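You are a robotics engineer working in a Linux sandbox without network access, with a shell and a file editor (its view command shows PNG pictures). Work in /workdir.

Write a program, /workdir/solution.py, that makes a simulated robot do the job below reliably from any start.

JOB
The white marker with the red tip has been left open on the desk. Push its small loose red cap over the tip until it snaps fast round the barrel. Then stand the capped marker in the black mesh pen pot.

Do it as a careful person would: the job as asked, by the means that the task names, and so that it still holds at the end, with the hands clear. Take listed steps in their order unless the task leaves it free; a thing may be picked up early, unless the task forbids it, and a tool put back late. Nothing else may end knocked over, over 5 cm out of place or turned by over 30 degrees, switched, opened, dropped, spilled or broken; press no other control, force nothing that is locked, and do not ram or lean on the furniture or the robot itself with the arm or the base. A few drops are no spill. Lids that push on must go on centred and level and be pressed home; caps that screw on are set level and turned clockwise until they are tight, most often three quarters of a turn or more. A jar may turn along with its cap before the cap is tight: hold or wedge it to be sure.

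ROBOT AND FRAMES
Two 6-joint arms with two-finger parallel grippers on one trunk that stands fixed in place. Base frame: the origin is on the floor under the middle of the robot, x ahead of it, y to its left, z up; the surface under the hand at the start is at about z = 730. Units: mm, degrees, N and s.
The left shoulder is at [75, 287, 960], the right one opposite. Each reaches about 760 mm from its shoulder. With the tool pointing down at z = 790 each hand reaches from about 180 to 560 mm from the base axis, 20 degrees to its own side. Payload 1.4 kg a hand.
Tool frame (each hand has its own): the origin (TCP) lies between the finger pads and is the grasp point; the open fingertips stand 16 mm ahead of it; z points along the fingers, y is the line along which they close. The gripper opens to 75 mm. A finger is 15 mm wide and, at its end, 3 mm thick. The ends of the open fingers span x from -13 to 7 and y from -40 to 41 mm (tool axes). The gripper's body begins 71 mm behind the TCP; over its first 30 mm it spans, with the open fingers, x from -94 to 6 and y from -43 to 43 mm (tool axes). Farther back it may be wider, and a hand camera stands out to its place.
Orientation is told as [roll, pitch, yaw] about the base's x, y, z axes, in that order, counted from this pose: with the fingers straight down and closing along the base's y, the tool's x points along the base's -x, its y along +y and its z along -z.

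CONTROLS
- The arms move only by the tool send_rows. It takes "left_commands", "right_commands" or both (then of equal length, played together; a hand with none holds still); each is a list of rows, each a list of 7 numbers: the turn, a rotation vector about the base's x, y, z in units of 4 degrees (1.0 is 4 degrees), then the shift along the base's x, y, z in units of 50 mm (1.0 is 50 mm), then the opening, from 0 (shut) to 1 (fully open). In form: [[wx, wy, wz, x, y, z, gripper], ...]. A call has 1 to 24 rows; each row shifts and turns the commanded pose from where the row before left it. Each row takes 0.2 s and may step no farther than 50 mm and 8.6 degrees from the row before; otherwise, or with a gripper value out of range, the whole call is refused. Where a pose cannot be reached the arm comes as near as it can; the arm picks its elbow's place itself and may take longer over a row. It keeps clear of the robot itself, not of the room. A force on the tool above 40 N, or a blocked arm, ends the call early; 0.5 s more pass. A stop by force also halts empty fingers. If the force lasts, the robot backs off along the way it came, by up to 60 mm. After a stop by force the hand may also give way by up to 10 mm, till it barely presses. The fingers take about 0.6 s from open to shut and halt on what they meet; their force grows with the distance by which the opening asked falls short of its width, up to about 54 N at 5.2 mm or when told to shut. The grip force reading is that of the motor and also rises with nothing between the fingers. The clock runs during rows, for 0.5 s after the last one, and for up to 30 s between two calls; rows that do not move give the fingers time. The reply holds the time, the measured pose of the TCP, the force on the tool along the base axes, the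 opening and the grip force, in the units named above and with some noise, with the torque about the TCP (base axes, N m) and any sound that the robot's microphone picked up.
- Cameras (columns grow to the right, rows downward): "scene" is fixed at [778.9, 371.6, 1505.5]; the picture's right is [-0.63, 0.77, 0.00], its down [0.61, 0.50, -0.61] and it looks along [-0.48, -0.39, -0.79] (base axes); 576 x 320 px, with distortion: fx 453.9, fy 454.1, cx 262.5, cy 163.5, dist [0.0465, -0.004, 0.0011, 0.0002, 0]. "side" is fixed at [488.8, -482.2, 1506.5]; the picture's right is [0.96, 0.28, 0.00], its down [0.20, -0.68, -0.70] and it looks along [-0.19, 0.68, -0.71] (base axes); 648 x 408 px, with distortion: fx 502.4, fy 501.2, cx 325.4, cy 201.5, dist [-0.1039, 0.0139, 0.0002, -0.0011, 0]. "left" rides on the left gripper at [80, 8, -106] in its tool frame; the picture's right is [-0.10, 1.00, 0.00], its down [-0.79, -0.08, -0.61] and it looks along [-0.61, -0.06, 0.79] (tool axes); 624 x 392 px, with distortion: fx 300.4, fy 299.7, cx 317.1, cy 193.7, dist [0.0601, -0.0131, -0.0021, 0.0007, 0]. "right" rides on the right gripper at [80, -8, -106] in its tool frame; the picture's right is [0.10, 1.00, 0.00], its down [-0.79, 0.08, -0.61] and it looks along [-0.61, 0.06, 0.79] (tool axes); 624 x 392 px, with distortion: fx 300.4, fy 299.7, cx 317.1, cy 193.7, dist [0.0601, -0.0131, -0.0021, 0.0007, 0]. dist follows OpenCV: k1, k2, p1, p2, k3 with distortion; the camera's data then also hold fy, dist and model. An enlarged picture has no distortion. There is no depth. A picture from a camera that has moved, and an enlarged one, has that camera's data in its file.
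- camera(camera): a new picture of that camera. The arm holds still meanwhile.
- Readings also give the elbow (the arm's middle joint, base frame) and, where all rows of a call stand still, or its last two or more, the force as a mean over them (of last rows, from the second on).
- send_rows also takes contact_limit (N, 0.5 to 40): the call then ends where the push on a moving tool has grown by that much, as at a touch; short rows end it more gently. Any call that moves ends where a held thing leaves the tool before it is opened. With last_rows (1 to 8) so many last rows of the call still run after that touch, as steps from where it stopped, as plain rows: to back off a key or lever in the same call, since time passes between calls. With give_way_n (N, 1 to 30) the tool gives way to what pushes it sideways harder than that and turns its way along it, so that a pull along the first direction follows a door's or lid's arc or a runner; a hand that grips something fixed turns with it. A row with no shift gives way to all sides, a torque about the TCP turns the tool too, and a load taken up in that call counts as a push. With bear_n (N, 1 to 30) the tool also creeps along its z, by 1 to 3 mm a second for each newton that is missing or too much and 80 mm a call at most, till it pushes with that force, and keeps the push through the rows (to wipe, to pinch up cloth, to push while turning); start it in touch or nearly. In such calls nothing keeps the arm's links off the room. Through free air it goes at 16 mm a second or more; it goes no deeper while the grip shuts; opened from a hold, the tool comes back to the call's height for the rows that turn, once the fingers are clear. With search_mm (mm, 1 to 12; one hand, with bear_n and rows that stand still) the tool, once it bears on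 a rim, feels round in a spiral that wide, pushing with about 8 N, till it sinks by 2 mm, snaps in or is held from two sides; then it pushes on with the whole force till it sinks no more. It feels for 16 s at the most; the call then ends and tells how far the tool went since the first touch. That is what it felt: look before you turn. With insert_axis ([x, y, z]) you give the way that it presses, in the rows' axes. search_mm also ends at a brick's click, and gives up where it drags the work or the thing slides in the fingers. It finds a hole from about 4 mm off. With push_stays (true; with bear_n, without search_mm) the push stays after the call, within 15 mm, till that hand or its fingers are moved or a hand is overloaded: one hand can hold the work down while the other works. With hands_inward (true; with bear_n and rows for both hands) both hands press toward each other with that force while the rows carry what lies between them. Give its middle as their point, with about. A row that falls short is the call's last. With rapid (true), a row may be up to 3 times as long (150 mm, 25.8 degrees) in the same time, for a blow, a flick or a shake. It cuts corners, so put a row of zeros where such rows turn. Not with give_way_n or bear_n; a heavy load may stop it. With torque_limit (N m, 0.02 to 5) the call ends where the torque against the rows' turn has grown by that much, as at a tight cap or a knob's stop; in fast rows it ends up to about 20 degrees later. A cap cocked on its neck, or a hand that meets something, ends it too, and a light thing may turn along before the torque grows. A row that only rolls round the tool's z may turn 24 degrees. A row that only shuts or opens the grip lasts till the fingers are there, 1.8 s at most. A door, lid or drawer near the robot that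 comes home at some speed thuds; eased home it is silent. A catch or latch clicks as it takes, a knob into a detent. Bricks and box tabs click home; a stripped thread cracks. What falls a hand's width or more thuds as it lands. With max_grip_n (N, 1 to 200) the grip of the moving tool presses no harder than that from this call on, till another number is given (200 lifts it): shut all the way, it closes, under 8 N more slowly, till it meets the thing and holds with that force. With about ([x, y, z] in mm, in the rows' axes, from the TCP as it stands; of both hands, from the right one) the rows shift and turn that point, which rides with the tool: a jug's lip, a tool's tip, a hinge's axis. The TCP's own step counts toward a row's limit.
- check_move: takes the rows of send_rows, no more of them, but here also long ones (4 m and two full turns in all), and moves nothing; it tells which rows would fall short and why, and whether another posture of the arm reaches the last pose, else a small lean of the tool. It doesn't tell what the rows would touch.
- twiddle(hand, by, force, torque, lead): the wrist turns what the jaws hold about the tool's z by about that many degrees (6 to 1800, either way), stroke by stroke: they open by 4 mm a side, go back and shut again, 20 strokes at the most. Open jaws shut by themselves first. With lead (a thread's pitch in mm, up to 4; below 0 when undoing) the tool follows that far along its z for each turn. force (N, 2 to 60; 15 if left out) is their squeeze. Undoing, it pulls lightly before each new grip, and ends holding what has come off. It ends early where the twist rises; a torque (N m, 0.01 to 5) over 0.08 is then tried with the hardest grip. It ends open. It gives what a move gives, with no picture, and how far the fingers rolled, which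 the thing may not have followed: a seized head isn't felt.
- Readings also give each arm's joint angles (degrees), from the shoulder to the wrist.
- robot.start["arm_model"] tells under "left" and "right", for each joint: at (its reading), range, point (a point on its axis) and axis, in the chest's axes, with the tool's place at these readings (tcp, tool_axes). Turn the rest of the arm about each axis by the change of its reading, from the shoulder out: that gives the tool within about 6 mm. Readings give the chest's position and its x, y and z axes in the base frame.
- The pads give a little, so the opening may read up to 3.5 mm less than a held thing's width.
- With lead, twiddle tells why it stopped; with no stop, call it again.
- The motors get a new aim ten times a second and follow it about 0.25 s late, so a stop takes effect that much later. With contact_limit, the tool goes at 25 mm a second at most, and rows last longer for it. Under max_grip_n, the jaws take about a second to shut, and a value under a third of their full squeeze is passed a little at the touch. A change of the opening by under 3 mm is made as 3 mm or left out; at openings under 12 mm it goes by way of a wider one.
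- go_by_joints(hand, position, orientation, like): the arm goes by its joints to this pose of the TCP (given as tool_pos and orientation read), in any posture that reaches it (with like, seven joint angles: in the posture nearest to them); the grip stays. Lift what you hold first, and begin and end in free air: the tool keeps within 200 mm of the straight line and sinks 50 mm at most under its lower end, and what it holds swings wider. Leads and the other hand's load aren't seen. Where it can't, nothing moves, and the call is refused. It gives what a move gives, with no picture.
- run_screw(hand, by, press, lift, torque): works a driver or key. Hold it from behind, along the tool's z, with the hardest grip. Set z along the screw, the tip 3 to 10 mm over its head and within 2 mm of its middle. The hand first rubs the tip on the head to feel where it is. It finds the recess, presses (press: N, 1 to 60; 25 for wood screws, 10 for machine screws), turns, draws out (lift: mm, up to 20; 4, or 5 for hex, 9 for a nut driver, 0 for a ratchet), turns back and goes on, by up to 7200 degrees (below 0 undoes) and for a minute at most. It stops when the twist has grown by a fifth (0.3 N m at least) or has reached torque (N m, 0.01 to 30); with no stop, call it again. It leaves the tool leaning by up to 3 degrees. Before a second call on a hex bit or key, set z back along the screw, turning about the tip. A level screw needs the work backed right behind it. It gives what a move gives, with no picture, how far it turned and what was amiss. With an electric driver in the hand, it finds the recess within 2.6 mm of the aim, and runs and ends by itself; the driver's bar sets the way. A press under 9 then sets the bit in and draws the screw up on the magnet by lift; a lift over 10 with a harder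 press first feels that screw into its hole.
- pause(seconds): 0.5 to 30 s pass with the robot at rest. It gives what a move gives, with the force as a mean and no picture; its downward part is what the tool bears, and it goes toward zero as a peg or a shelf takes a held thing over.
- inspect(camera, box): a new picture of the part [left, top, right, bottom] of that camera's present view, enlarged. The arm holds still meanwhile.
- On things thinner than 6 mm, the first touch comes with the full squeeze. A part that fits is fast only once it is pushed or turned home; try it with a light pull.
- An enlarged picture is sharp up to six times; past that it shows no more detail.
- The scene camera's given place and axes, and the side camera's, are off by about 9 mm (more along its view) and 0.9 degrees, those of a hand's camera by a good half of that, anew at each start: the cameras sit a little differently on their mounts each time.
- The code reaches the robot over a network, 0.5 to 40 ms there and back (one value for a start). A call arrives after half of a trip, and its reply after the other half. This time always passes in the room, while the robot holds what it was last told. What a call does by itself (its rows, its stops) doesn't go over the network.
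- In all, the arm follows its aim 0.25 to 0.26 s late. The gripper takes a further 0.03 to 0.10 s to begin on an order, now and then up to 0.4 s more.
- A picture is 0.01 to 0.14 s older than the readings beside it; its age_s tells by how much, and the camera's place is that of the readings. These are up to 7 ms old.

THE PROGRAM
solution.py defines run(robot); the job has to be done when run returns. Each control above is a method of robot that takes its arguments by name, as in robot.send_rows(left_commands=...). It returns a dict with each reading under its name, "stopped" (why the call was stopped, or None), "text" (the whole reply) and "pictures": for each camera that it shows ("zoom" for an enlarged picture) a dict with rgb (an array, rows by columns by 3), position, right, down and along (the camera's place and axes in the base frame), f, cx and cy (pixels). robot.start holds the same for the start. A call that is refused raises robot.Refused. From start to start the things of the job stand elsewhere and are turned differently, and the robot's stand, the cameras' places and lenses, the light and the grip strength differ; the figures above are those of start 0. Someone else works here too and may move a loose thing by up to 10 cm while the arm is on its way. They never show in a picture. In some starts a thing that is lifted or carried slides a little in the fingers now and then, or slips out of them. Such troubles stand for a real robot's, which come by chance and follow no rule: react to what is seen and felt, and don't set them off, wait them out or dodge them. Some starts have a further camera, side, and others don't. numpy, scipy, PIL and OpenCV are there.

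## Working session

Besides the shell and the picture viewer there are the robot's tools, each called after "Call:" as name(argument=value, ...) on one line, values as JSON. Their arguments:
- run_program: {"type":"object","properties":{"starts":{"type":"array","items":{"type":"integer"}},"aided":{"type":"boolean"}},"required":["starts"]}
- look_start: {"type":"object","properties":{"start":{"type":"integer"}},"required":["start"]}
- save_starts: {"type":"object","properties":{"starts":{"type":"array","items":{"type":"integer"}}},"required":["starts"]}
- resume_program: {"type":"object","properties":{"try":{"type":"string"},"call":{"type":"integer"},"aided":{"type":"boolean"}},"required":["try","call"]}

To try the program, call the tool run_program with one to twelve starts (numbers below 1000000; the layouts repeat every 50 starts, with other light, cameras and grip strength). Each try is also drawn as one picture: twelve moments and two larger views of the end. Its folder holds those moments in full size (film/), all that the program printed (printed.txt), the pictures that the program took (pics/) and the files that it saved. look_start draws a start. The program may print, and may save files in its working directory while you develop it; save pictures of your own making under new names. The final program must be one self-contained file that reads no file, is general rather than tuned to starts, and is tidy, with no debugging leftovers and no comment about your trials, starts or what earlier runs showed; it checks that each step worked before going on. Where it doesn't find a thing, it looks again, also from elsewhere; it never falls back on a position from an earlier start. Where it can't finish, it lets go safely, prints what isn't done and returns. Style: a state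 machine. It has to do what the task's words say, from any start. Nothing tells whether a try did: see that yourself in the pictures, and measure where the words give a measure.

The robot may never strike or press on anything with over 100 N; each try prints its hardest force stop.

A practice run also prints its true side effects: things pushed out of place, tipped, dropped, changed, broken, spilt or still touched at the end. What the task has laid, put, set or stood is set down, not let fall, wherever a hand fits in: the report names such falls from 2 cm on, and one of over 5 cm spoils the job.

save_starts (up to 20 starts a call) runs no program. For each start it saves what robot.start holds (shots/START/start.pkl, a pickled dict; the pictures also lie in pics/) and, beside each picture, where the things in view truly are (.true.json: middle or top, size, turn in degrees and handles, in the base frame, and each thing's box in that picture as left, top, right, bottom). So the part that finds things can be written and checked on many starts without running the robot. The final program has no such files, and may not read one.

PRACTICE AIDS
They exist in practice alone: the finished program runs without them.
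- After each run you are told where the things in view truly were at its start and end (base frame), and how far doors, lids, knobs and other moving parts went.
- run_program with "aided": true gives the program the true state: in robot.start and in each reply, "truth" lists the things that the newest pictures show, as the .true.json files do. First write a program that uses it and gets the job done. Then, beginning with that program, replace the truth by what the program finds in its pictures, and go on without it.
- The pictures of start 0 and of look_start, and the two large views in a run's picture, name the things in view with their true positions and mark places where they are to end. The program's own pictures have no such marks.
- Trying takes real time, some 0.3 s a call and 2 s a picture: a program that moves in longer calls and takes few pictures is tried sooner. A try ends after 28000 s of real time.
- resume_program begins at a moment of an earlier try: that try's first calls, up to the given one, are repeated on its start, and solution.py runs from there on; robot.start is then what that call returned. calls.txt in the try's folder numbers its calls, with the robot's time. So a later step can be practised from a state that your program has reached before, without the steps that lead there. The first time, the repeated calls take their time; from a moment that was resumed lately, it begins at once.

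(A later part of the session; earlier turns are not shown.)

Call:
run_program(starts=[93,94,95,96,97,98,99,100,101,102,85,89])

```text
start 93: the program ran to its end; ended at 227 s after 211 calls; force stops 0; side effects: none; picture: runs/035_start93/film.png
truly, at the start (base frame, mm): marker middle [366.0, 29.0, 739.0], turned -90.0 degrees; pen pot middle [695.0, 147.0, 779.0], turned -93.0 degrees; ink pad lid middle [360.0, 290.0, 742.0], turned to -0.0 degrees (shut 0.0, open 170.0); ink pad middle [364.0, 290.0, 735.0], turned -90.0 degrees; marker cap middle [450.0, -132.0, 750.0], turned -90.0 degrees; dial middle [550.0, -70.0, 778.0], turned to 0.0 degrees (shut 0.0, open 355.0); kitchen timer middle [550.0, -70.0, 747.0], turned -90.0 degrees; headphones middle [400.0, -370.0, 767.0], turned -70.0 degrees
truly, at the end (base frame, mm): marker middle [705.0, 151.0, 797.0], turned 116.0 degrees; pen pot middle [695.0, 147.0, 779.0], turned -93.0 degrees; dial middle [550.0, -70.0, 778.0], turned to 0.0 degrees (shut 0.0, open 355.0); marker cap middle [706.0, 150.0, 849.0], turned -13.0 degrees; kitchen timer middle [550.0, -70.0, 747.0], turned -90.0 degrees; pencil middle [580.0, -250.0, 734.0], turned -80.0 degrees; headphones middle [400.0, -370.0, 767.0], turned -70.0 degrees; ink pad lid middle [360.0, 290.0, 742.0], turned to -0.0 degrees (shut 0.0, open 170.0); ink pad middle [364.0, 290.0, 735.0], turned -90.0 degrees; eraser middle [560.0, -330.0, 736.0], turned -65.0 degrees; stapler arm middle [761.0, -10.0, 771.0], turned to -0.0 degrees (shut 0.0, open 9.0); rubber stamp middle [750.0, 230.0, 769.0], turned 0.0 degrees; stapler middle [760.0, -10.0, 746.0], turned -10.0 degrees; hole punch lever middle [780.0, -191.0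, 788.0], turned to -0.0 degrees (shut 0.0, open 16.0); calculator middle [670.0, -400.0, 740.0], turned -98.0 degrees
truly, parts that move: ink pad lid turns from 0 (shut) to 170 (open) degrees: -0 at the start, -0 to -0 on the way, -0 at the end; dial turns from 0 (shut) to 355 (open) degrees: 0 at the start, 0 to 0 on the way, 0 at the end; hole punch lever turns from 0 (shut) to 16 (open) degrees: -0 at the start, -0 to -0 on the way, -0 at the end; stapler arm turns from 0 (shut) to 9 (open) degrees: -0 at the start, -0 to -0 on the way, -0 at the end
Done: the capped marker stands in the pot.

start 94: the program ran to its end; ended at 182 s after 152 calls; force stops 0; side effects: none; picture: runs/035_start94/film.png
truly, at the start (base frame, mm): marker middle [367.0, 29.0, 739.0], turned -90.0 degrees; pen pot middle [506.0, 142.0, 779.0], turned -95.0 degrees; marker cap middle [450.0, -132.0, 750.0], turned -90.0 degrees; headphones middle [400.0, -370.0, 767.0], turned -70.0 degrees; dial middle [550.0, -70.0, 778.0], turned to 0.0 degrees (shut 0.0, open 355.0); ink pad lid middle [360.0, 290.0, 742.0], turned to -0.0 degrees (shut 0.0, open 170.0); ink pad middle [364.0, 290.0, 735.0], turned -90.0 degrees; kitchen timer middle [550.0, -70.0, 747.0], turned -90.0 degrees; pencil middle [580.0, -250.0, 734.0], turned -80.0 degrees; eraser middle [560.0, -330.0, 736.0], turned -65.0 degrees
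truly, at the end (base frame, mm): marker middle [515.0, 161.0, 797.0], turned 76.0 degrees; pen pot middle [506.0, 142.0, 779.0], turned -95.0 degrees; marker cap middle [516.0, 159.0, 849.0], turned -62.0 degrees; dial middle [550.0, -70.0, 778.0], turned to 0.0 degrees (shut 0.0, open 355.0); kitchen timer middle [550.0, -70.0, 747.0], turned -90.0 degrees; ink pad lid middle [360.0, 290.0, 742.0], turned to -0.0 degrees (shut 0.0, open 170.0); ink pad middle [364.0, 290.0, 735.0], turned -90.0 degrees; pencil middle [580.0, -250.0, 734.0], turned -80.0 degrees; headphones middle [400.0, -370.0, 767.0], turned -70.0 degrees; eraser middle [560.0, -330.0, 736.0], turned -65.0 degrees; hole punch lever middle [780.0, -191.0, 788.0], turned to -0.0 degrees (shut 0.0, open 16.0); stapler arm middle [761.0, -10.0, 771.0], turned to -0.0 degrees (shut 0.0, open 9.0); calculator middle [670.0, -400.0, 740.0], turned -98.0 degrees
truly, parts that move: dial turns from 0 (shut) to 355 (open) degrees: 0 at the start, 0 to 0 on the way, 0 at the end; ink pad lid turns from 0 (shut) to 170 (open) degrees: -0 at the start, -0 to -0 on the way, -0 at the end; hole punch lever turns from 0 (shut) to 16 (open) degrees: -0 at the start, -0 to -0 on the way, -0 at the end; stapler arm turns from 0 (shut) to 9 (open) degrees: -0 at the start, -0 to -0 on the way, -0 at the end
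Done: the capped marker stands in the pot.

start 95: the program ran to its end; ended at 178 s after 148 calls; force stops 0; side effects: none; picture: runs/035_start95/film.png
truly, at the start (base frame, mm): marker middle [367.0, 29.0, 739.0], turned -90.0 degrees; pen pot middle [589.0, 115.0, 779.0], turned 162.0 degrees; marker cap middle [450.0, -132.0, 750.0], turned -90.0 degrees; headphones middle [400.0, -370.0, 767.0], turned -70.0 degrees; ink pad lid middle [360.0, 290.0, 742.0], turned to -0.0 degrees (shut 0.0, open 170.0); ink pad middle [364.0, 290.0, 735.0], turned -90.0 degrees; dial middle [550.0, -70.0, 778.0], turned to 0.0 degrees (shut 0.0, open 355.0); kitchen timer middle [550.0, -70.0, 747.0], turned -90.0 degrees; pencil middle [580.0, -250.0, 734.0], turned -80.0 degrees; eraser middle [560.0, -330.0, 736.0], turned -65.0 degrees
truly, at the end (base frame, mm): marker middle [597.0, 119.0, 797.0], turned 69.0 degrees; pen pot middle [589.0, 115.0, 779.0], turned 162.0 degrees; marker cap middle [597.0, 118.0, 849.0], turned -71.0 degrees; dial middle [550.0, -70.0, 778.0], turned to 0.0 degrees (shut 0.0, open 355.0); pencil middle [580.0, -250.0, 734.0], turned -80.0 degrees; kitchen timer middle [550.0, -70.0, 747.0], turned -90.0 degrees; headphones middle [400.0, -370.0, 767.0], turned -70.0 degrees; eraser middle [560.0, -330.0, 736.0], turned -65.0 degrees; ink pad lid middle [360.0, 290.0, 742.0], turned to -0.0 degrees (shut 0.0, open 170.0); ink pad middle [364.0, 290.0, 735.0], turned -90.0 degrees; hole punch lever middle [780.0, -191.0, 788.0], turned to -0.0 degrees (shut 0.0, open 16.0); calculator middle [670.0, -400.0, 740.0], turned -98.0 degrees; stapler arm middle [761.0, -10.0, 771.0], turned to -0.0 degrees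 (shut 0.0, open 9.0); hole punch middle [790.0, -190.0, 749.0], turned -85.0 degrees; loan card middle [500.0, -550.0, 730.0], turned -90.0 degrees; rubber stamp middle [750.0, 230.0, 769.0], turned 0.0 degrees
truly, parts that move: ink pad lid turns from 0 (shut) to 170 (open) degrees: -0 at the start, -0 to -0 on the way, -0 at the end; dial turns from 0 (shut) to 355 (open) degrees: 0 at the start, 0 to 0 on the way, 0 at the end; hole punch lever turns from 0 (shut) to 16 (open) degrees: -0 at the start, -0 to -0 on the way, -0 at the end; stapler arm turns from 0 (shut) to 9 (open) degrees: -0 at the start, -0 to -0 on the way, -0 at the end
Done: the capped marker stands in the pot.

start 96: the program ran to its end; ended at 180 s after 155 calls; force stops 0; side effects: none; picture: runs/035_start96/film.png
truly, at the start (base frame, mm): marker middle [416.0, 29.0, 739.0], turned -90.0 degrees; pen pot middle [524.0, 152.0, 779.0], turned -78.0 degrees; marker cap middle [500.0, -132.0, 750.0], turned -90.0 degrees; ink pad lid middle [410.0, 290.0, 742.0], turned to -0.0 degrees (shut 0.0, open 170.0); ink pad middle [414.0, 290.0, 735.0], turned -90.0 degrees; headphones middle [450.0, -370.0, 767.0], turned -70.0 degrees; dial middle [600.0, -70.0, 778.0], turned to 0.0 degrees (shut 0.0, open 355.0); kitchen timer middle [600.0, -70.0, 747.0], turned -90.0 degrees
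truly, at the end (base frame, mm): marker middle [535.0, 164.0, 797.0], turned 68.0 degrees; pen pot middle [524.0, 152.0, 779.0], turned -78.0 degrees; marker cap middle [536.0, 163.0, 849.0], turned -66.0 degrees; dial middle [600.0, -70.0, 778.0], turned to 0.0 degrees (shut 0.0, open 355.0); ink pad lid middle [410.0, 290.0, 742.0], turned to -0.0 degrees (shut 0.0, open 170.0); headphones middle [450.0, -370.0, 767.0], turned -70.0 degrees; ink pad middle [414.0, 290.0, 735.0], turned -90.0 degrees; kitchen timer middle [600.0, -70.0, 747.0], turned -90.0 degrees; pencil middle [630.0, -250.0, 734.0], turned -80.0 degrees; eraser middle [610.0, -330.0, 736.0], turned -65.0 degrees
truly, parts that move: ink pad lid turns from 0 (shut) to 170 (open) degrees: -0 at the start, -0 to -0 on the way, -0 at the end; dial turns from 0 (shut) to 355 (open) degrees: 0 at the start, 0 to 0 on the way, 0 at the end; hole punch lever turns from 0 (shut) to 16 (open) degrees: -0 at the start, -0 to -0 on the way, -0 at the end; stapler arm turns from 0 (shut) to 9 (open) degrees: -0 at the start, -0 to -0 on the way, -0 at the end
Done: the capped marker stands in the pot.

start 97: the program ran to its end; ended at 173 s after 147 calls; force stops 0; side effects: none; picture: runs/035_start97/film.png
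truly, at the start (base frame, mm): marker middle [367.0, 79.0, 739.0], turned -90.0 degrees; pen pot middle [626.0, 210.0, 779.0], turned 106.0 degrees; ink pad lid middle [360.0, 340.0, 742.0], turned to -0.0 degrees (shut 0.0, open 170.0); ink pad middle [364.0, 340.0, 735.0], turned -90.0 degrees; marker cap middle [450.0, -82.0, 750.0], turned -90.0 degrees; headphones middle [400.0, -320.0, 767.0], turned -70.0 degrees; dial middle [550.0, -20.0, 778.0], turned to 0.0 degrees (shut 0.0, open 355.0); kitchen timer middle [550.0, -20.0, 747.0], turned -90.0 degrees; desk bell middle [340.0, 560.0, 761.0], turned -90.0 degrees; pencil middle [580.0, -200.0, 734.0], turned -80.0 degrees
truly, at the end (base frame, mm): marker middle [631.0, 207.0, 797.0], turned 88.0 degrees; pen pot middle [626.0, 210.0, 779.0], turned 106.0 degrees; dial middle [550.0, -20.0, 778.0], turned to 0.0 degrees (shut 0.0, open 355.0); marker cap middle [632.0, 205.0, 849.0], turned -55.0 degrees; kitchen timer middle [550.0, -20.0, 747.0], turned -90.0 degrees; ink pad lid middle [360.0, 340.0, 742.0], turned to -0.0 degrees (shut 0.0, open 170.0); ink pad middle [364.0, 340.0, 735.0], turned -90.0 degrees; headphones middle [400.0, -320.0, 767.0], turned -70.0 degrees; pencil middle [580.0, -200.0, 734.0], turned -80.0 degrees; eraser middle [560.0, -280.0, 736.0], turned -65.0 degrees; stapler arm middle [761.0, 40.0, 771.0], turned to -0.0 degrees (shut 0.0, open 9.0); rubber stamp middle [750.0, 280.0, 769.0], turned 0.0 degrees; stapler middle [760.0, 40.0, 746.0], turned -10.0 degrees
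truly, parts that move: ink pad lid turns from 0 (shut) to 170 (open) degrees: -0 at the start, -0 to -0 on the way, -0 at the end; dial turns from 0 (shut) to 355 (open) degrees: 0 at the start, 0 to 0 on the way, 0 at the end; hole punch lever turns from 0 (shut) to 16 (open) degrees: -0 at the start, -0 to -0 on the way, -0 at the end; stapler arm turns from 0 (shut) to 9 (open) degrees: -0 at the start, -0 to -0 on the way, -0 at the end
Done: the capped marker stands in the pot.

start 98: the program ran to its end; ended at 192 s after 165 calls; force stops 0; side effects: none; picture: runs/035_start98/film.png
truly, at the start (base frame, mm): marker middle [316.0, -21.0, 739.0], turned -90.0 degrees; pen pot middle [660.0, 88.0, 779.0], turned 72.0 degrees; marker cap middle [400.0, -182.0, 750.0], turned -90.0 degrees; ink pad lid middle [310.0, 240.0, 742.0], turned to -0.0 degrees (shut 0.0, open 170.0); ink pad middle [314.0, 240.0, 735.0], turned -90.0 degrees; dial middle [500.0, -120.0, 778.0], turned to 0.0 degrees (shut 0.0, open 355.0); kitchen timer middle [500.0, -120.0, 747.0], turned -90.0 degrees; headphones middle [350.0, -420.0, 767.0], turned -70.0 degrees; pencil middle [530.0, -300.0, 734.0], turned -80.0 degrees
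truly, at the end (base frame, mm): marker middle [658.0, 76.0, 797.0], turned -3.0 degrees; pen pot middle [660.0, 88.0, 779.0], turned 72.0 degrees; marker cap middle [660.0, 77.0, 849.0], turned 32.0 degrees; dial middle [500.0, -120.0, 778.0], turned to 0.0 degrees (shut 0.0, open 355.0); kitchen timer middle [500.0, -120.0, 747.0], turned -90.0 degrees; pencil middle [530.0, -300.0, 734.0], turned -80.0 degrees; eraser middle [510.0, -380.0, 736.0], turned -65.0 degrees; stapler arm middle [711.0, -60.0, 771.0], turned to -0.0 degrees (shut 0.0, open 9.0); hole punch lever middle [730.0, -241.0, 788.0], turned to -0.0 degrees (shut 0.0, open 16.0); rubber stamp middle [700.0, 180.0, 769.0], turned 0.0 degrees; stapler middle [710.0, -60.0, 746.0], turned -10.0 degrees; headphones middle [350.0, -420.0, 767.0], turned -70.0 degrees; ink pad lid middle [310.0, 240.0, 742.0], turned to -0.0 degrees (shut 0.0, open 170.0); ink pad middle [314.0, 240.0, 735.0], turned -90.0 degrees; hole punch middle [740.0, -240.0, 749.0], turned -85.0 degrees; calculator middle [620.0, -450.0, 740.0], turned -98.0 degrees
truly, parts that move: ink pad lid turns from 0 (shut) to 170 (open) degrees: -0 at the start, -0 to -0 on the way, -0 at the end; dial turns from 0 (shut) to 355 (open) degrees: 0 at the start, 0 to 0 on the way, 0 at the end; hole punch lever turns from 0 (shut) to 16 (open) degrees: -0 at the start, -0 to -0 on the way, -0 at the end; stapler arm turns from 0 (shut) to 9 (open) degrees: -0 at the start, -0 to -0 on the way, -0 at the end
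Done: the capped marker stands in the pot.

start 99: the program ran to its end; ended at 179 s after 156 calls; force stops 0; side effects: none; picture: runs/035_start99/film.png
truly, at the start (base frame, mm): marker middle [417.0, 29.0, 739.0], turned -90.0 degrees; pen pot middle [521.0, 162.0, 779.0], turned -127.0 degrees; marker cap middle [500.0, -132.0, 750.0], turned -90.0 degrees; ink pad lid middle [410.0, 290.0, 742.0], turned to -0.0 degrees (shut 0.0, open 170.0); ink pad middle [414.0, 290.0, 735.0], turned -90.0 degrees; headphones middle [450.0, -370.0, 767.0], turned -70.0 degrees; dial middle [600.0, -70.0, 778.0], turned to 0.0 degrees (shut 0.0, open 355.0); kitchen timer middle [600.0, -70.0, 747.0], turned -90.0 degrees
truly, at the end (base frame, mm): marker middle [531.0, 157.0, 797.0], turned 67.0 degrees; pen pot middle [521.0, 162.0, 779.0], turned -127.0 degrees; marker cap middle [531.0, 156.0, 849.0], turned -63.0 degrees; headphones middle [450.0, -370.0, 767.0], turned -70.0 degrees; ink pad lid middle [410.0, 290.0, 742.0], turned to -0.0 degrees (shut 0.0, open 170.0); ink pad middle [414.0, 290.0, 735.0], turned -90.0 degrees; eraser middle [610.0, -330.0, 736.0], turned -65.0 degrees; pencil middle [630.0, -250.0, 734.0], turned -80.0 degrees; dial middle [600.0, -70.0, 778.0], turned to 0.0 degrees (shut 0.0, open 355.0); kitchen timer middle [600.0, -70.0, 747.0], turned -90.0 degrees; loan card middle [400.0, -550.0, 730.0], turned -90.0 degrees; loan card middle [550.0, -550.0, 730.0], turned -90.0 degrees; calculator middle [720.0, -400.0, 740.0], turned -98.0 degrees
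truly, parts that move: ink pad lid turns from 0 (shut) to 170 (open) degrees: -0 at the start, -0 to -0 on the way, -0 at the end; dial turns from 0 (shut) to 355 (open) degrees: 0 at the start, 0 to 0 on the way, 0 at the end; hole punch lever turns from 0 (shut) to 16 (open) degrees: -0 at the start, -0 to -0 on the way, -0 at the end; stapler arm turns from 0 (shut) to 9 (open) degrees: -0 at the start, -0 to -0 on the way, -0 at the end
Done: the capped marker stands in the pot.

start 100: the program ran to its end; ended at 243 s after 198 calls; force stops 0; side effects: none; picture: runs/035_start100/film.png
truly, at the start (base frame, mm): marker middle [317.0, 29.0, 739.0], turned -90.0 degrees; pen pot middle [565.0, 198.0, 779.0], turned -112.0 degrees; marker cap middle [400.0, -132.0, 750.0], turned -90.0 degrees; ink pad lid middle [310.0, 290.0, 742.0], turned to -0.0 degrees (shut 0.0, open 170.0); ink pad middle [314.0, 290.0, 735.0], turned -90.0 degrees; dial middle [500.0, -70.0, 778.0], turned to 0.0 degrees (shut 0.0, open 355.0); kitchen timer middle [500.0, -70.0, 747.0], turned -90.0 degrees; headphones middle [350.0, -370.0, 767.0], turned -70.0 degrees; pencil middle [530.0, -250.0, 734.0], turned -80.0 degrees; desk bell middle [290.0, 510.0, 761.0], turned -90.0 degrees
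truly, at the end (base frame, mm): marker middle [573.0, 194.0, 797.0], turned 121.0 degrees; pen pot middle [565.0, 198.0, 779.0], turned -112.0 degrees; dial middle [500.0, -70.0, 778.0], turned to 0.0 degrees (shut 0.0, open 355.0); kitchen timer middle [500.0, -70.0, 747.0], turned -90.0 degrees; marker cap middle [574.0, 193.0, 849.0], turned -52.0 degrees; pencil middle [530.0, -250.0, 734.0], turned -80.0 degrees; ink pad lid middle [310.0, 290.0, 742.0], turned to -0.0 degrees (shut 0.0, open 170.0); ink pad middle [314.0, 290.0, 735.0], turned -90.0 degrees; stapler arm middle [711.0, -10.0, 771.0], turned to -0.0 degrees (shut 0.0, open 9.0); hole punch lever middle [730.0, -191.0, 788.0], turned to -0.0 degrees (shut 0.0, open 16.0); stapler middle [710.0, -10.0, 746.0], turned -10.0 degrees; eraser middle [510.0, -330.0, 736.0], turned -65.0 degrees; hole punch middle [740.0, -190.0, 749.0], turned -85.0 degrees; rubber stamp middle [700.0, 230.0, 769.0], turned 0.0 degrees; headphones middle [350.0, -370.0, 767.0], turned -70.0 degrees; calculator middle [620.0, -400.0, 740.0], turned -98.0 degrees
truly, parts that move: ink pad lid turns from 0 (shut) to 170 (open) degrees: -0 at the start, -0 to -0 on the way, -0 at the end; dial turns from 0 (shut) to 355 (open) degrees: 0 at the start, 0 to 0 on the way, 0 at the end; hole punch lever turns from 0 (shut) to 16 (open) degrees: -0 at the start, -0 to -0 on the way, -0 at the end; stapler arm turns from 0 (shut) to 9 (open) degrees: -0 at the start, -0 to -0 on the way, -0 at the end
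Done: the capped marker stands in the pot.

start 101: the program ran to its end; ended at 170 s after 143 calls; force stops 0; side effects: none; picture: runs/035_start101/film.png
truly, at the start (base frame, mm): marker middle [316.0, -21.0, 739.0], turned -90.0 degrees; pen pot middle [478.0, 136.0, 779.0], turned 18.0 degrees; marker cap middle [400.0, -182.0, 750.0], turned -90.0 degrees; ink pad lid middle [310.0, 240.0, 742.0], turned to -0.0 degrees (shut 0.0, open 170.0); ink pad middle [314.0, 240.0, 735.0], turned -90.0 degrees; dial middle [500.0, -120.0, 778.0], turned to 0.0 degrees (shut 0.0, open 355.0); kitchen timer middle [500.0, -120.0, 747.0], turned -90.0 degrees; headphones middle [350.0, -420.0, 767.0], turned -70.0 degrees; pencil middle [530.0, -300.0, 734.0], turned -80.0 degrees; desk bell middle [290.0, 460.0, 761.0], turned -90.0 degrees
truly, at the end (base frame, mm): marker middle [486.0, 123.0, 797.0], turned 74.0 degrees; pen pot middle [478.0, 136.0, 779.0], turned 18.0 degrees; marker cap middle [487.0, 122.0, 849.0], turned -65.0 degrees; ink pad lid middle [310.0, 240.0, 742.0], turned to -0.0 degrees (shut 0.0, open 170.0); dial middle [500.0, -120.0, 778.0], turned to 0.0 degrees (shut 0.0, open 355.0); ink pad middle [314.0, 240.0, 735.0], turned -90.0 degrees; kitchen timer middle [500.0, -120.0, 747.0], turned -90.0 degrees; pencil middle [530.0, -300.0, 734.0], turned -80.0 degrees; eraser middle [510.0, -380.0, 736.0], turned -65.0 degrees; headphones middle [350.0, -420.0, 767.0], turned -70.0 degrees; hole punch lever middle [730.0, -241.0, 788.0], turned to -0.0 degrees (shut 0.0, open 16.0); stapler arm middle [711.0, -60.0, 771.0], turned to -0.0 degrees (shut 0.0, open 9.0); desk bell middle [290.0, 460.0, 761.0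], turned -90.0 degrees; calculator middle [620.0, -450.0, 740.0], turned -98.0 degrees; hole punch middle [740.0, -240.0, 749.0], turned -85.0 degrees; stapler middle [710.0, -60.0, 746.0], turned -10.0 degrees
truly, parts that move: ink pad lid turns from 0 (shut) to 170 (open) degrees: -0 at the start, -0 to -0 on the way, -0 at the end; dial turns from 0 (shut) to 355 (open) degrees: 0 at the start, 0 to 0 on the way, 0 at the end; hole punch lever turns from 0 (shut) to 16 (open) degrees: -0 at the start, -0 to -0 on the way, -0 at the end; stapler arm turns from 0 (shut) to 9 (open) degrees: -0 at the start, -0 to -0 on the way, -0 at the end
Done: the capped marker stands in the pot.

start 102: the program ran to its end; ended at 189 s after 160 calls; force stops 0; side effects: none; picture: runs/035_start102/film.png
truly, at the start (base frame, mm): marker middle [417.0, 29.0, 739.0], turned -90.0 degrees; pen pot middle [630.0, 76.0, 779.0], turned 121.0 degrees; ink pad lid middle [410.0, 290.0, 742.0], turned to -0.0 degrees (shut 0.0, open 170.0); marker cap middle [500.0, -132.0, 750.0], turned -90.0 degrees; ink pad middle [414.0, 290.0, 735.0], turned -90.0 degrees; headphones middle [450.0, -370.0, 767.0], turned -70.0 degrees; dial middle [600.0, -70.0, 778.0], turned to 0.0 degrees (shut 0.0, open 355.0); kitchen timer middle [600.0, -70.0, 747.0], turned -90.0 degrees; pencil middle [630.0, -250.0, 734.0], turned -80.0 degrees
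truly, at the end (base frame, mm): marker middle [633.0, 77.0, 797.0], turned 115.0 degrees; pen pot middle [630.0, 76.0, 779.0], turned 121.0 degrees; dial middle [600.0, -70.0, 778.0], turned to 0.0 degrees (shut 0.0, open 355.0); kitchen timer middle [600.0, -70.0, 747.0], turned -90.0 degrees; pencil middle [630.0, -250.0, 734.0], turned -80.0 degrees; marker cap middle [634.0, 76.0, 849.0], turned -69.0 degrees; eraser middle [610.0, -330.0, 736.0], turned -65.0 degrees; headphones middle [450.0, -370.0, 767.0], turned -70.0 degrees; ink pad lid middle [410.0, 290.0, 742.0], turned to -0.0 degrees (shut 0.0, open 170.0); ink pad middle [414.0, 290.0, 735.0], turned -90.0 degrees; hole punch lever middle [830.0, -191.0, 788.0], turned to -0.0 degrees (shut 0.0, open 16.0); calculator middle [720.0, -400.0, 740.0], turned -98.0 degrees; stapler arm middle [811.0, -10.0, 771.0], turned to -0.0 degrees (shut 0.0, open 9.0); hole punch middle [840.0, -190.0, 749.0], turned -85.0 degrees; stapler middle [810.0, -10.0, 746.0], turned -10.0 degrees; loan card middle [550.0, -550.0, 730.0], turned -90.0 degrees
truly, parts that move: ink pad lid turns from 0 (shut) to 170 (open) degrees: -0 at the start, -0 to -0 on the way, -0 at the end; dial turns from 0 (shut) to 355 (open) degrees: 0 at the start, 0 to 0 on the way, 0 at the end; hole punch lever turns from 0 (shut) to 16 (open) degrees: -0 at the start, -0 to -0 on the way, -0 at the end; stapler arm turns from 0 (shut) to 9 (open) degrees: -0 at the start, -0 to -0 on the way, -0 at the end
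Done: the capped marker stands in the pot.

start 85: the program ran to its end; ended at 175 s after 139 calls; force stops 0; side effects: none; picture: runs/035_start85/film.png
truly, at the start (base frame, mm): marker middle [366.0, -21.0, 739.0], turned -90.0 degrees; pen pot middle [603.0, 4.0, 779.0], turned -84.0 degrees; marker cap middle [450.0, -182.0, 750.0], turned -90.0 degrees; ink pad lid middle [360.0, 240.0, 742.0], turned to -0.0 degrees (shut 0.0, open 170.0); ink pad middle [364.0, 240.0, 735.0], turned -90.0 degrees; dial middle [550.0, -120.0, 778.0], turned to 0.0 degrees (shut 0.0, open 355.0); headphones middle [400.0, -420.0, 767.0], turned -70.0 degrees; kitchen timer middle [550.0, -120.0, 747.0], turned -90.0 degrees; pencil middle [580.0, -300.0, 734.0], turned -80.0 degrees; eraser middle [560.0, -380.0, 736.0], turned -65.0 degrees
truly, at the end (base frame, mm): marker middle [608.0, 0.0, 797.0], turned -30.0 degrees; pen pot middle [603.0, 4.0, 779.0], turned -84.0 degrees; dial middle [550.0, -120.0, 778.0], turned to 0.0 degrees (shut 0.0, open 355.0); marker cap middle [610.0, 0.0, 849.0], turned 18.0 degrees; kitchen timer middle [550.0, -120.0, 747.0], turned -90.0 degrees; pencil middle [580.0, -300.0, 734.0], turned -80.0 degrees; stapler arm middle [761.0, -60.0, 771.0], turned to -0.0 degrees (shut 0.0, open 9.0); eraser middle [560.0, -380.0, 736.0], turned -65.0 degrees; hole punch lever middle [780.0, -241.0, 788.0], turned to -0.0 degrees (shut 0.0, open 16.0); ink pad lid middle [360.0, 240.0, 742.0], turned to -0.0 degrees (shut 0.0, open 170.0); stapler middle [760.0, -60.0, 746.0], turned -10.0 degrees; ink pad middle [364.0, 240.0, 735.0], turned -90.0 degrees; hole punch middle [790.0, -240.0, 749.0], turned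 -85.0 degrees; headphones middle [400.0, -420.0, 767.0], turned -70.0 degrees; calculator middle [670.0, -450.0, 740.0], turned -98.0 degrees; rubber stamp middle [750.0, 180.0, 769.0], turned 0.0 degrees
truly, parts that move: ink pad lid turns from 0 (shut) to 170 (open) degrees: -0 at the start, -0 to -0 on the way, -0 at the end; dial turns from 0 (shut) to 355 (open) degrees: 0 at the start, 0 to 0 on the way, 0 at the end; hole punch lever turns from 0 (shut) to 16 (open) degrees: -0 at the start, -0 to -0 on the way, -0 at the end; stapler arm turns from 0 (shut) to 9 (open) degrees: -0 at the start, -0 to -0 on the way, -0 at the end; top desk drawer slides from 0 (shut) to 525 (open) mm: 0 at the start, 0 to 0 on the way, 0 at the end
Done: the capped marker stands in the pot.

start 89: the program ran to its end; ended at 206 s after 179 calls; force stops 0; side effects: none; picture: runs/035_start89/film.png
truly, at the start (base frame, mm): marker middle [367.0, 29.0, 739.0], turned -90.0 degrees; pen pot middle [643.0, 79.0, 779.0], turned 83.0 degrees; marker cap middle [450.0, -132.0, 750.0], turned -90.0 degrees; ink pad lid middle [360.0, 290.0, 742.0], turned to -0.0 degrees (shut 0.0, open 170.0); ink pad middle [364.0, 290.0, 735.0], turned -90.0 degrees; dial middle [550.0, -70.0, 778.0], turned to 0.0 degrees (shut 0.0, open 355.0); headphones middle [400.0, -370.0, 767.0], turned -70.0 degrees; kitchen timer middle [550.0, -70.0, 747.0], turned -90.0 degrees; pencil middle [580.0, -250.0, 734.0], turned -80.0 degrees; eraser middle [560.0, -330.0, 736.0], turned -65.0 degrees
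truly, at the end (base frame, mm): marker middle [645.0, 78.0, 797.0], turned 45.0 degrees; pen pot middle [643.0, 79.0, 779.0], turned 83.0 degrees; marker cap middle [645.0, 76.0, 849.0], turned -110.0 degrees; dial middle [550.0, -70.0, 778.0], turned to 0.0 degrees (shut 0.0, open 355.0); kitchen timer middle [550.0, -70.0, 747.0], turned -90.0 degrees; pencil middle [580.0, -250.0, 734.0], turned -80.0 degrees; eraser middle [560.0, -330.0, 736.0], turned -65.0 degrees; hole punch lever middle [780.0, -191.0, 788.0], turned to -0.0 degrees (shut 0.0, open 16.0); headphones middle [400.0, -370.0, 767.0], turned -70.0 degrees; stapler arm middle [761.0, -10.0, 771.0], turned to -0.0 degrees (shut 0.0, open 9.0); calculator middle [670.0, -400.0, 740.0], turned -98.0 degrees; hole punch middle [790.0, -190.0, 749.0], turned -85.0 degrees; ink pad lid middle [360.0, 290.0, 742.0], turned to -0.0 degrees (shut 0.0, open 170.0); ink pad middle [364.0, 290.0, 735.0], turned -90.0 degrees; stapler middle [760.0, -10.0, 746.0], turned -10.0 degrees; rubber stamp middle [750.0, 230.0, 769.0], turned 0.0 degrees
truly, parts that move: ink pad lid turns from 0 (shut) to 170 (open) degrees: -0 at the start, -0 to -0 on the way, -0 at the end; dial turns from 0 (shut) to 355 (open) degrees: 0 at the start, 0 to 0 on the way, 0 at the end; hole punch lever turns from 0 (shut) to 16 (open) degrees: -0 at the start, -0 to -0 on the way, -0 at the end; stapler arm turns from 0 (shut) to 9 (open) degrees: -0 at the start, -0 to -0 on the way, -0 at the end
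Done: the capped marker stands in the pot.
```

```bash
cd /workdir && python3 tools/rep.py 12; cp -r src src_035
```

```text
035_start85 | Done | sight [0.84, 0.87] joint [0.96, 0.96] snap 10.0 pot 0.86 0.89 0.85 0.83  over 1.0/2 | left 0.98 [  8.  -5. 117.] 5
035_start89 | Done | sight [0.84, 0.93] joint [0.92, 0.89] snap 10.0 pot 0.86 0.87 0.88 0.83  over 1.0/0 | left 0.89 [  7.  -1. 116.] 1
     take_marker held marker 0.99 0.25 moved [ -4.2   0.2 -12.1] 32.3 in tool [13.1  0.1  5.1] [ 0.84  0.   -0.54]
     take_marker SHORT 23 [ -3.   5. -23.] [ 46.4  47.4  70.9  64.8 122.2  92.1]
     take_marker SETBACK the marker slid in the fingers
035_start93 | Done | sight [0.8, 0.84] joint [0.83, 0.91, 0.88] snap 13.0 pot 0.68 0.85 0.89 0.85  over 0.74/9 0.71/1 | left 0.93 [ 16.   5. 116.] 3
     take_capped STOP stopped in row 7 (left hand): the held thing left the tool; the commanded pose is now the measured one
     take_capped SETBACK the capped marker slipped out of the fingers
     take_capped STOP stopped in row 10 (left hand): the held thing left the tool; the commanded pose is now the measured one
     take_capped SETBACK the capped marker slipped out of the fingers
     lower SHORT 22 [ -2.   0. -22.] [ 13.8  37.1 108.2 -35.5  90.7   0.1]
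035_start94 | Done | sight [0.56, 0.88] joint [0.94, 0.92, 0.91] snap 10.0 pot 0.79 0.92 0.87 0.8  over 0.98/12 1.0/0 | left 0.83 [  4.  19. 121.] 7
     line_up SETBACK the tip was not seen in front of the cap
035_start95 | Done | sight [0.65, 0.82] joint [0.96, 0.95, 0.94] snap 13.0 pot 0.91 0.84 0.9 0.81  over 1.0/14 0.99/-1 | left 0.9 [ 16.   5. 114.] 9
     take_marker held marker 1.0 0.04 moved [ 0.4  0.3 -6.2] 11.7 in tool [16.5  0.1  5.8] [ 0.98  0.   -0.2 ]
     turn_round SHORT 22 [-10.   8. -18.] [37.1 45.  72.1 61.6 95.7 62.1]
035_start96 | Done | sight [0.75, 0.94] joint [0.88, 0.97, 0.97] snap 13.0 pot 0.77 0.91 0.88 0.8  over 0.99/11 0.94/-1 | left 0.96 [ 18.  14. 115.] 8
035_start97 | Done | sight [0.85, 0.86] joint [0.84, 0.81] snap 10.0 pot 0.85 0.86 0.87 0.82  over 0.94/4 | left 0.98 [  8.  -3. 118.] 3
     take_cap MISSES [8.3, 8.1] [ 27.7  45.2  91.   30.7  71.  -62.3] [1.5 1.5 0.8]
035_start98 | Done | sight [0.88, 0.91] joint [0.92, 0.96, 0.93] snap 10.0 pot 0.77 0.54 0.81 0.9 0.84  over 0.8/-6 | left 0.85 [  4. -12. 116.] 2
     lower SHORT 22 [ -4.   1. -22.] [ 19.9  33.6 116.1 -40.   90.2  -0.7]
035_start99 | Done | sight [0.84, 0.84] joint [0.86, 0.84] snap 10.0 pot 0.83 0.86 0.9 0.81  over 0.99/-2 | left 0.95 [ 14.  -4. 116.] 2
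035_start100 | Done | sight [0.64, 0.83] joint [0.89, 0.86, 0.8] snap 13.0 pot 0.86 0.46 0.45 0.66 0.89 0.82  over 0.77/4 | left 0.98 [ 10.  -4. 116.] 2
     line_up STOP stopped in row 17 (left hand): the held thing left the tool; the commanded pose is now the measured one
     line_up SETBACK the marker slipped out of the fingers
035_start101 | Done | sight [0.83, 0.94] joint [0.88, 0.86, 0.87] snap 13.0 pot 0.53 0.54 0.59 0.89 0.86 0.82  over 1.0/-2 | left 1.0 [  4. -13. 121.] 4
035_start102 | Done | sight [0.0, 0.85] joint [0.89, 0.94] snap 10.0 pot 0.85 0.83 0.88 0.81  over 0.84/5 | left 0.92 [  8.   1. 117.] 4
     take_cap MISSES [4.7, 9.5] [ 20.4  50.7  79.2  41.5  73.1 -66.5] [ 3.1  0.9 -0.1]
     take_cap MISSES [4.7, 9.5, 8.7] [ 20.3  50.6  79.2  41.3  73.  -66.6] [ 4.5  0.9 -1.5]
     take_marker SETBACK the marker is no longer where it was seen
```

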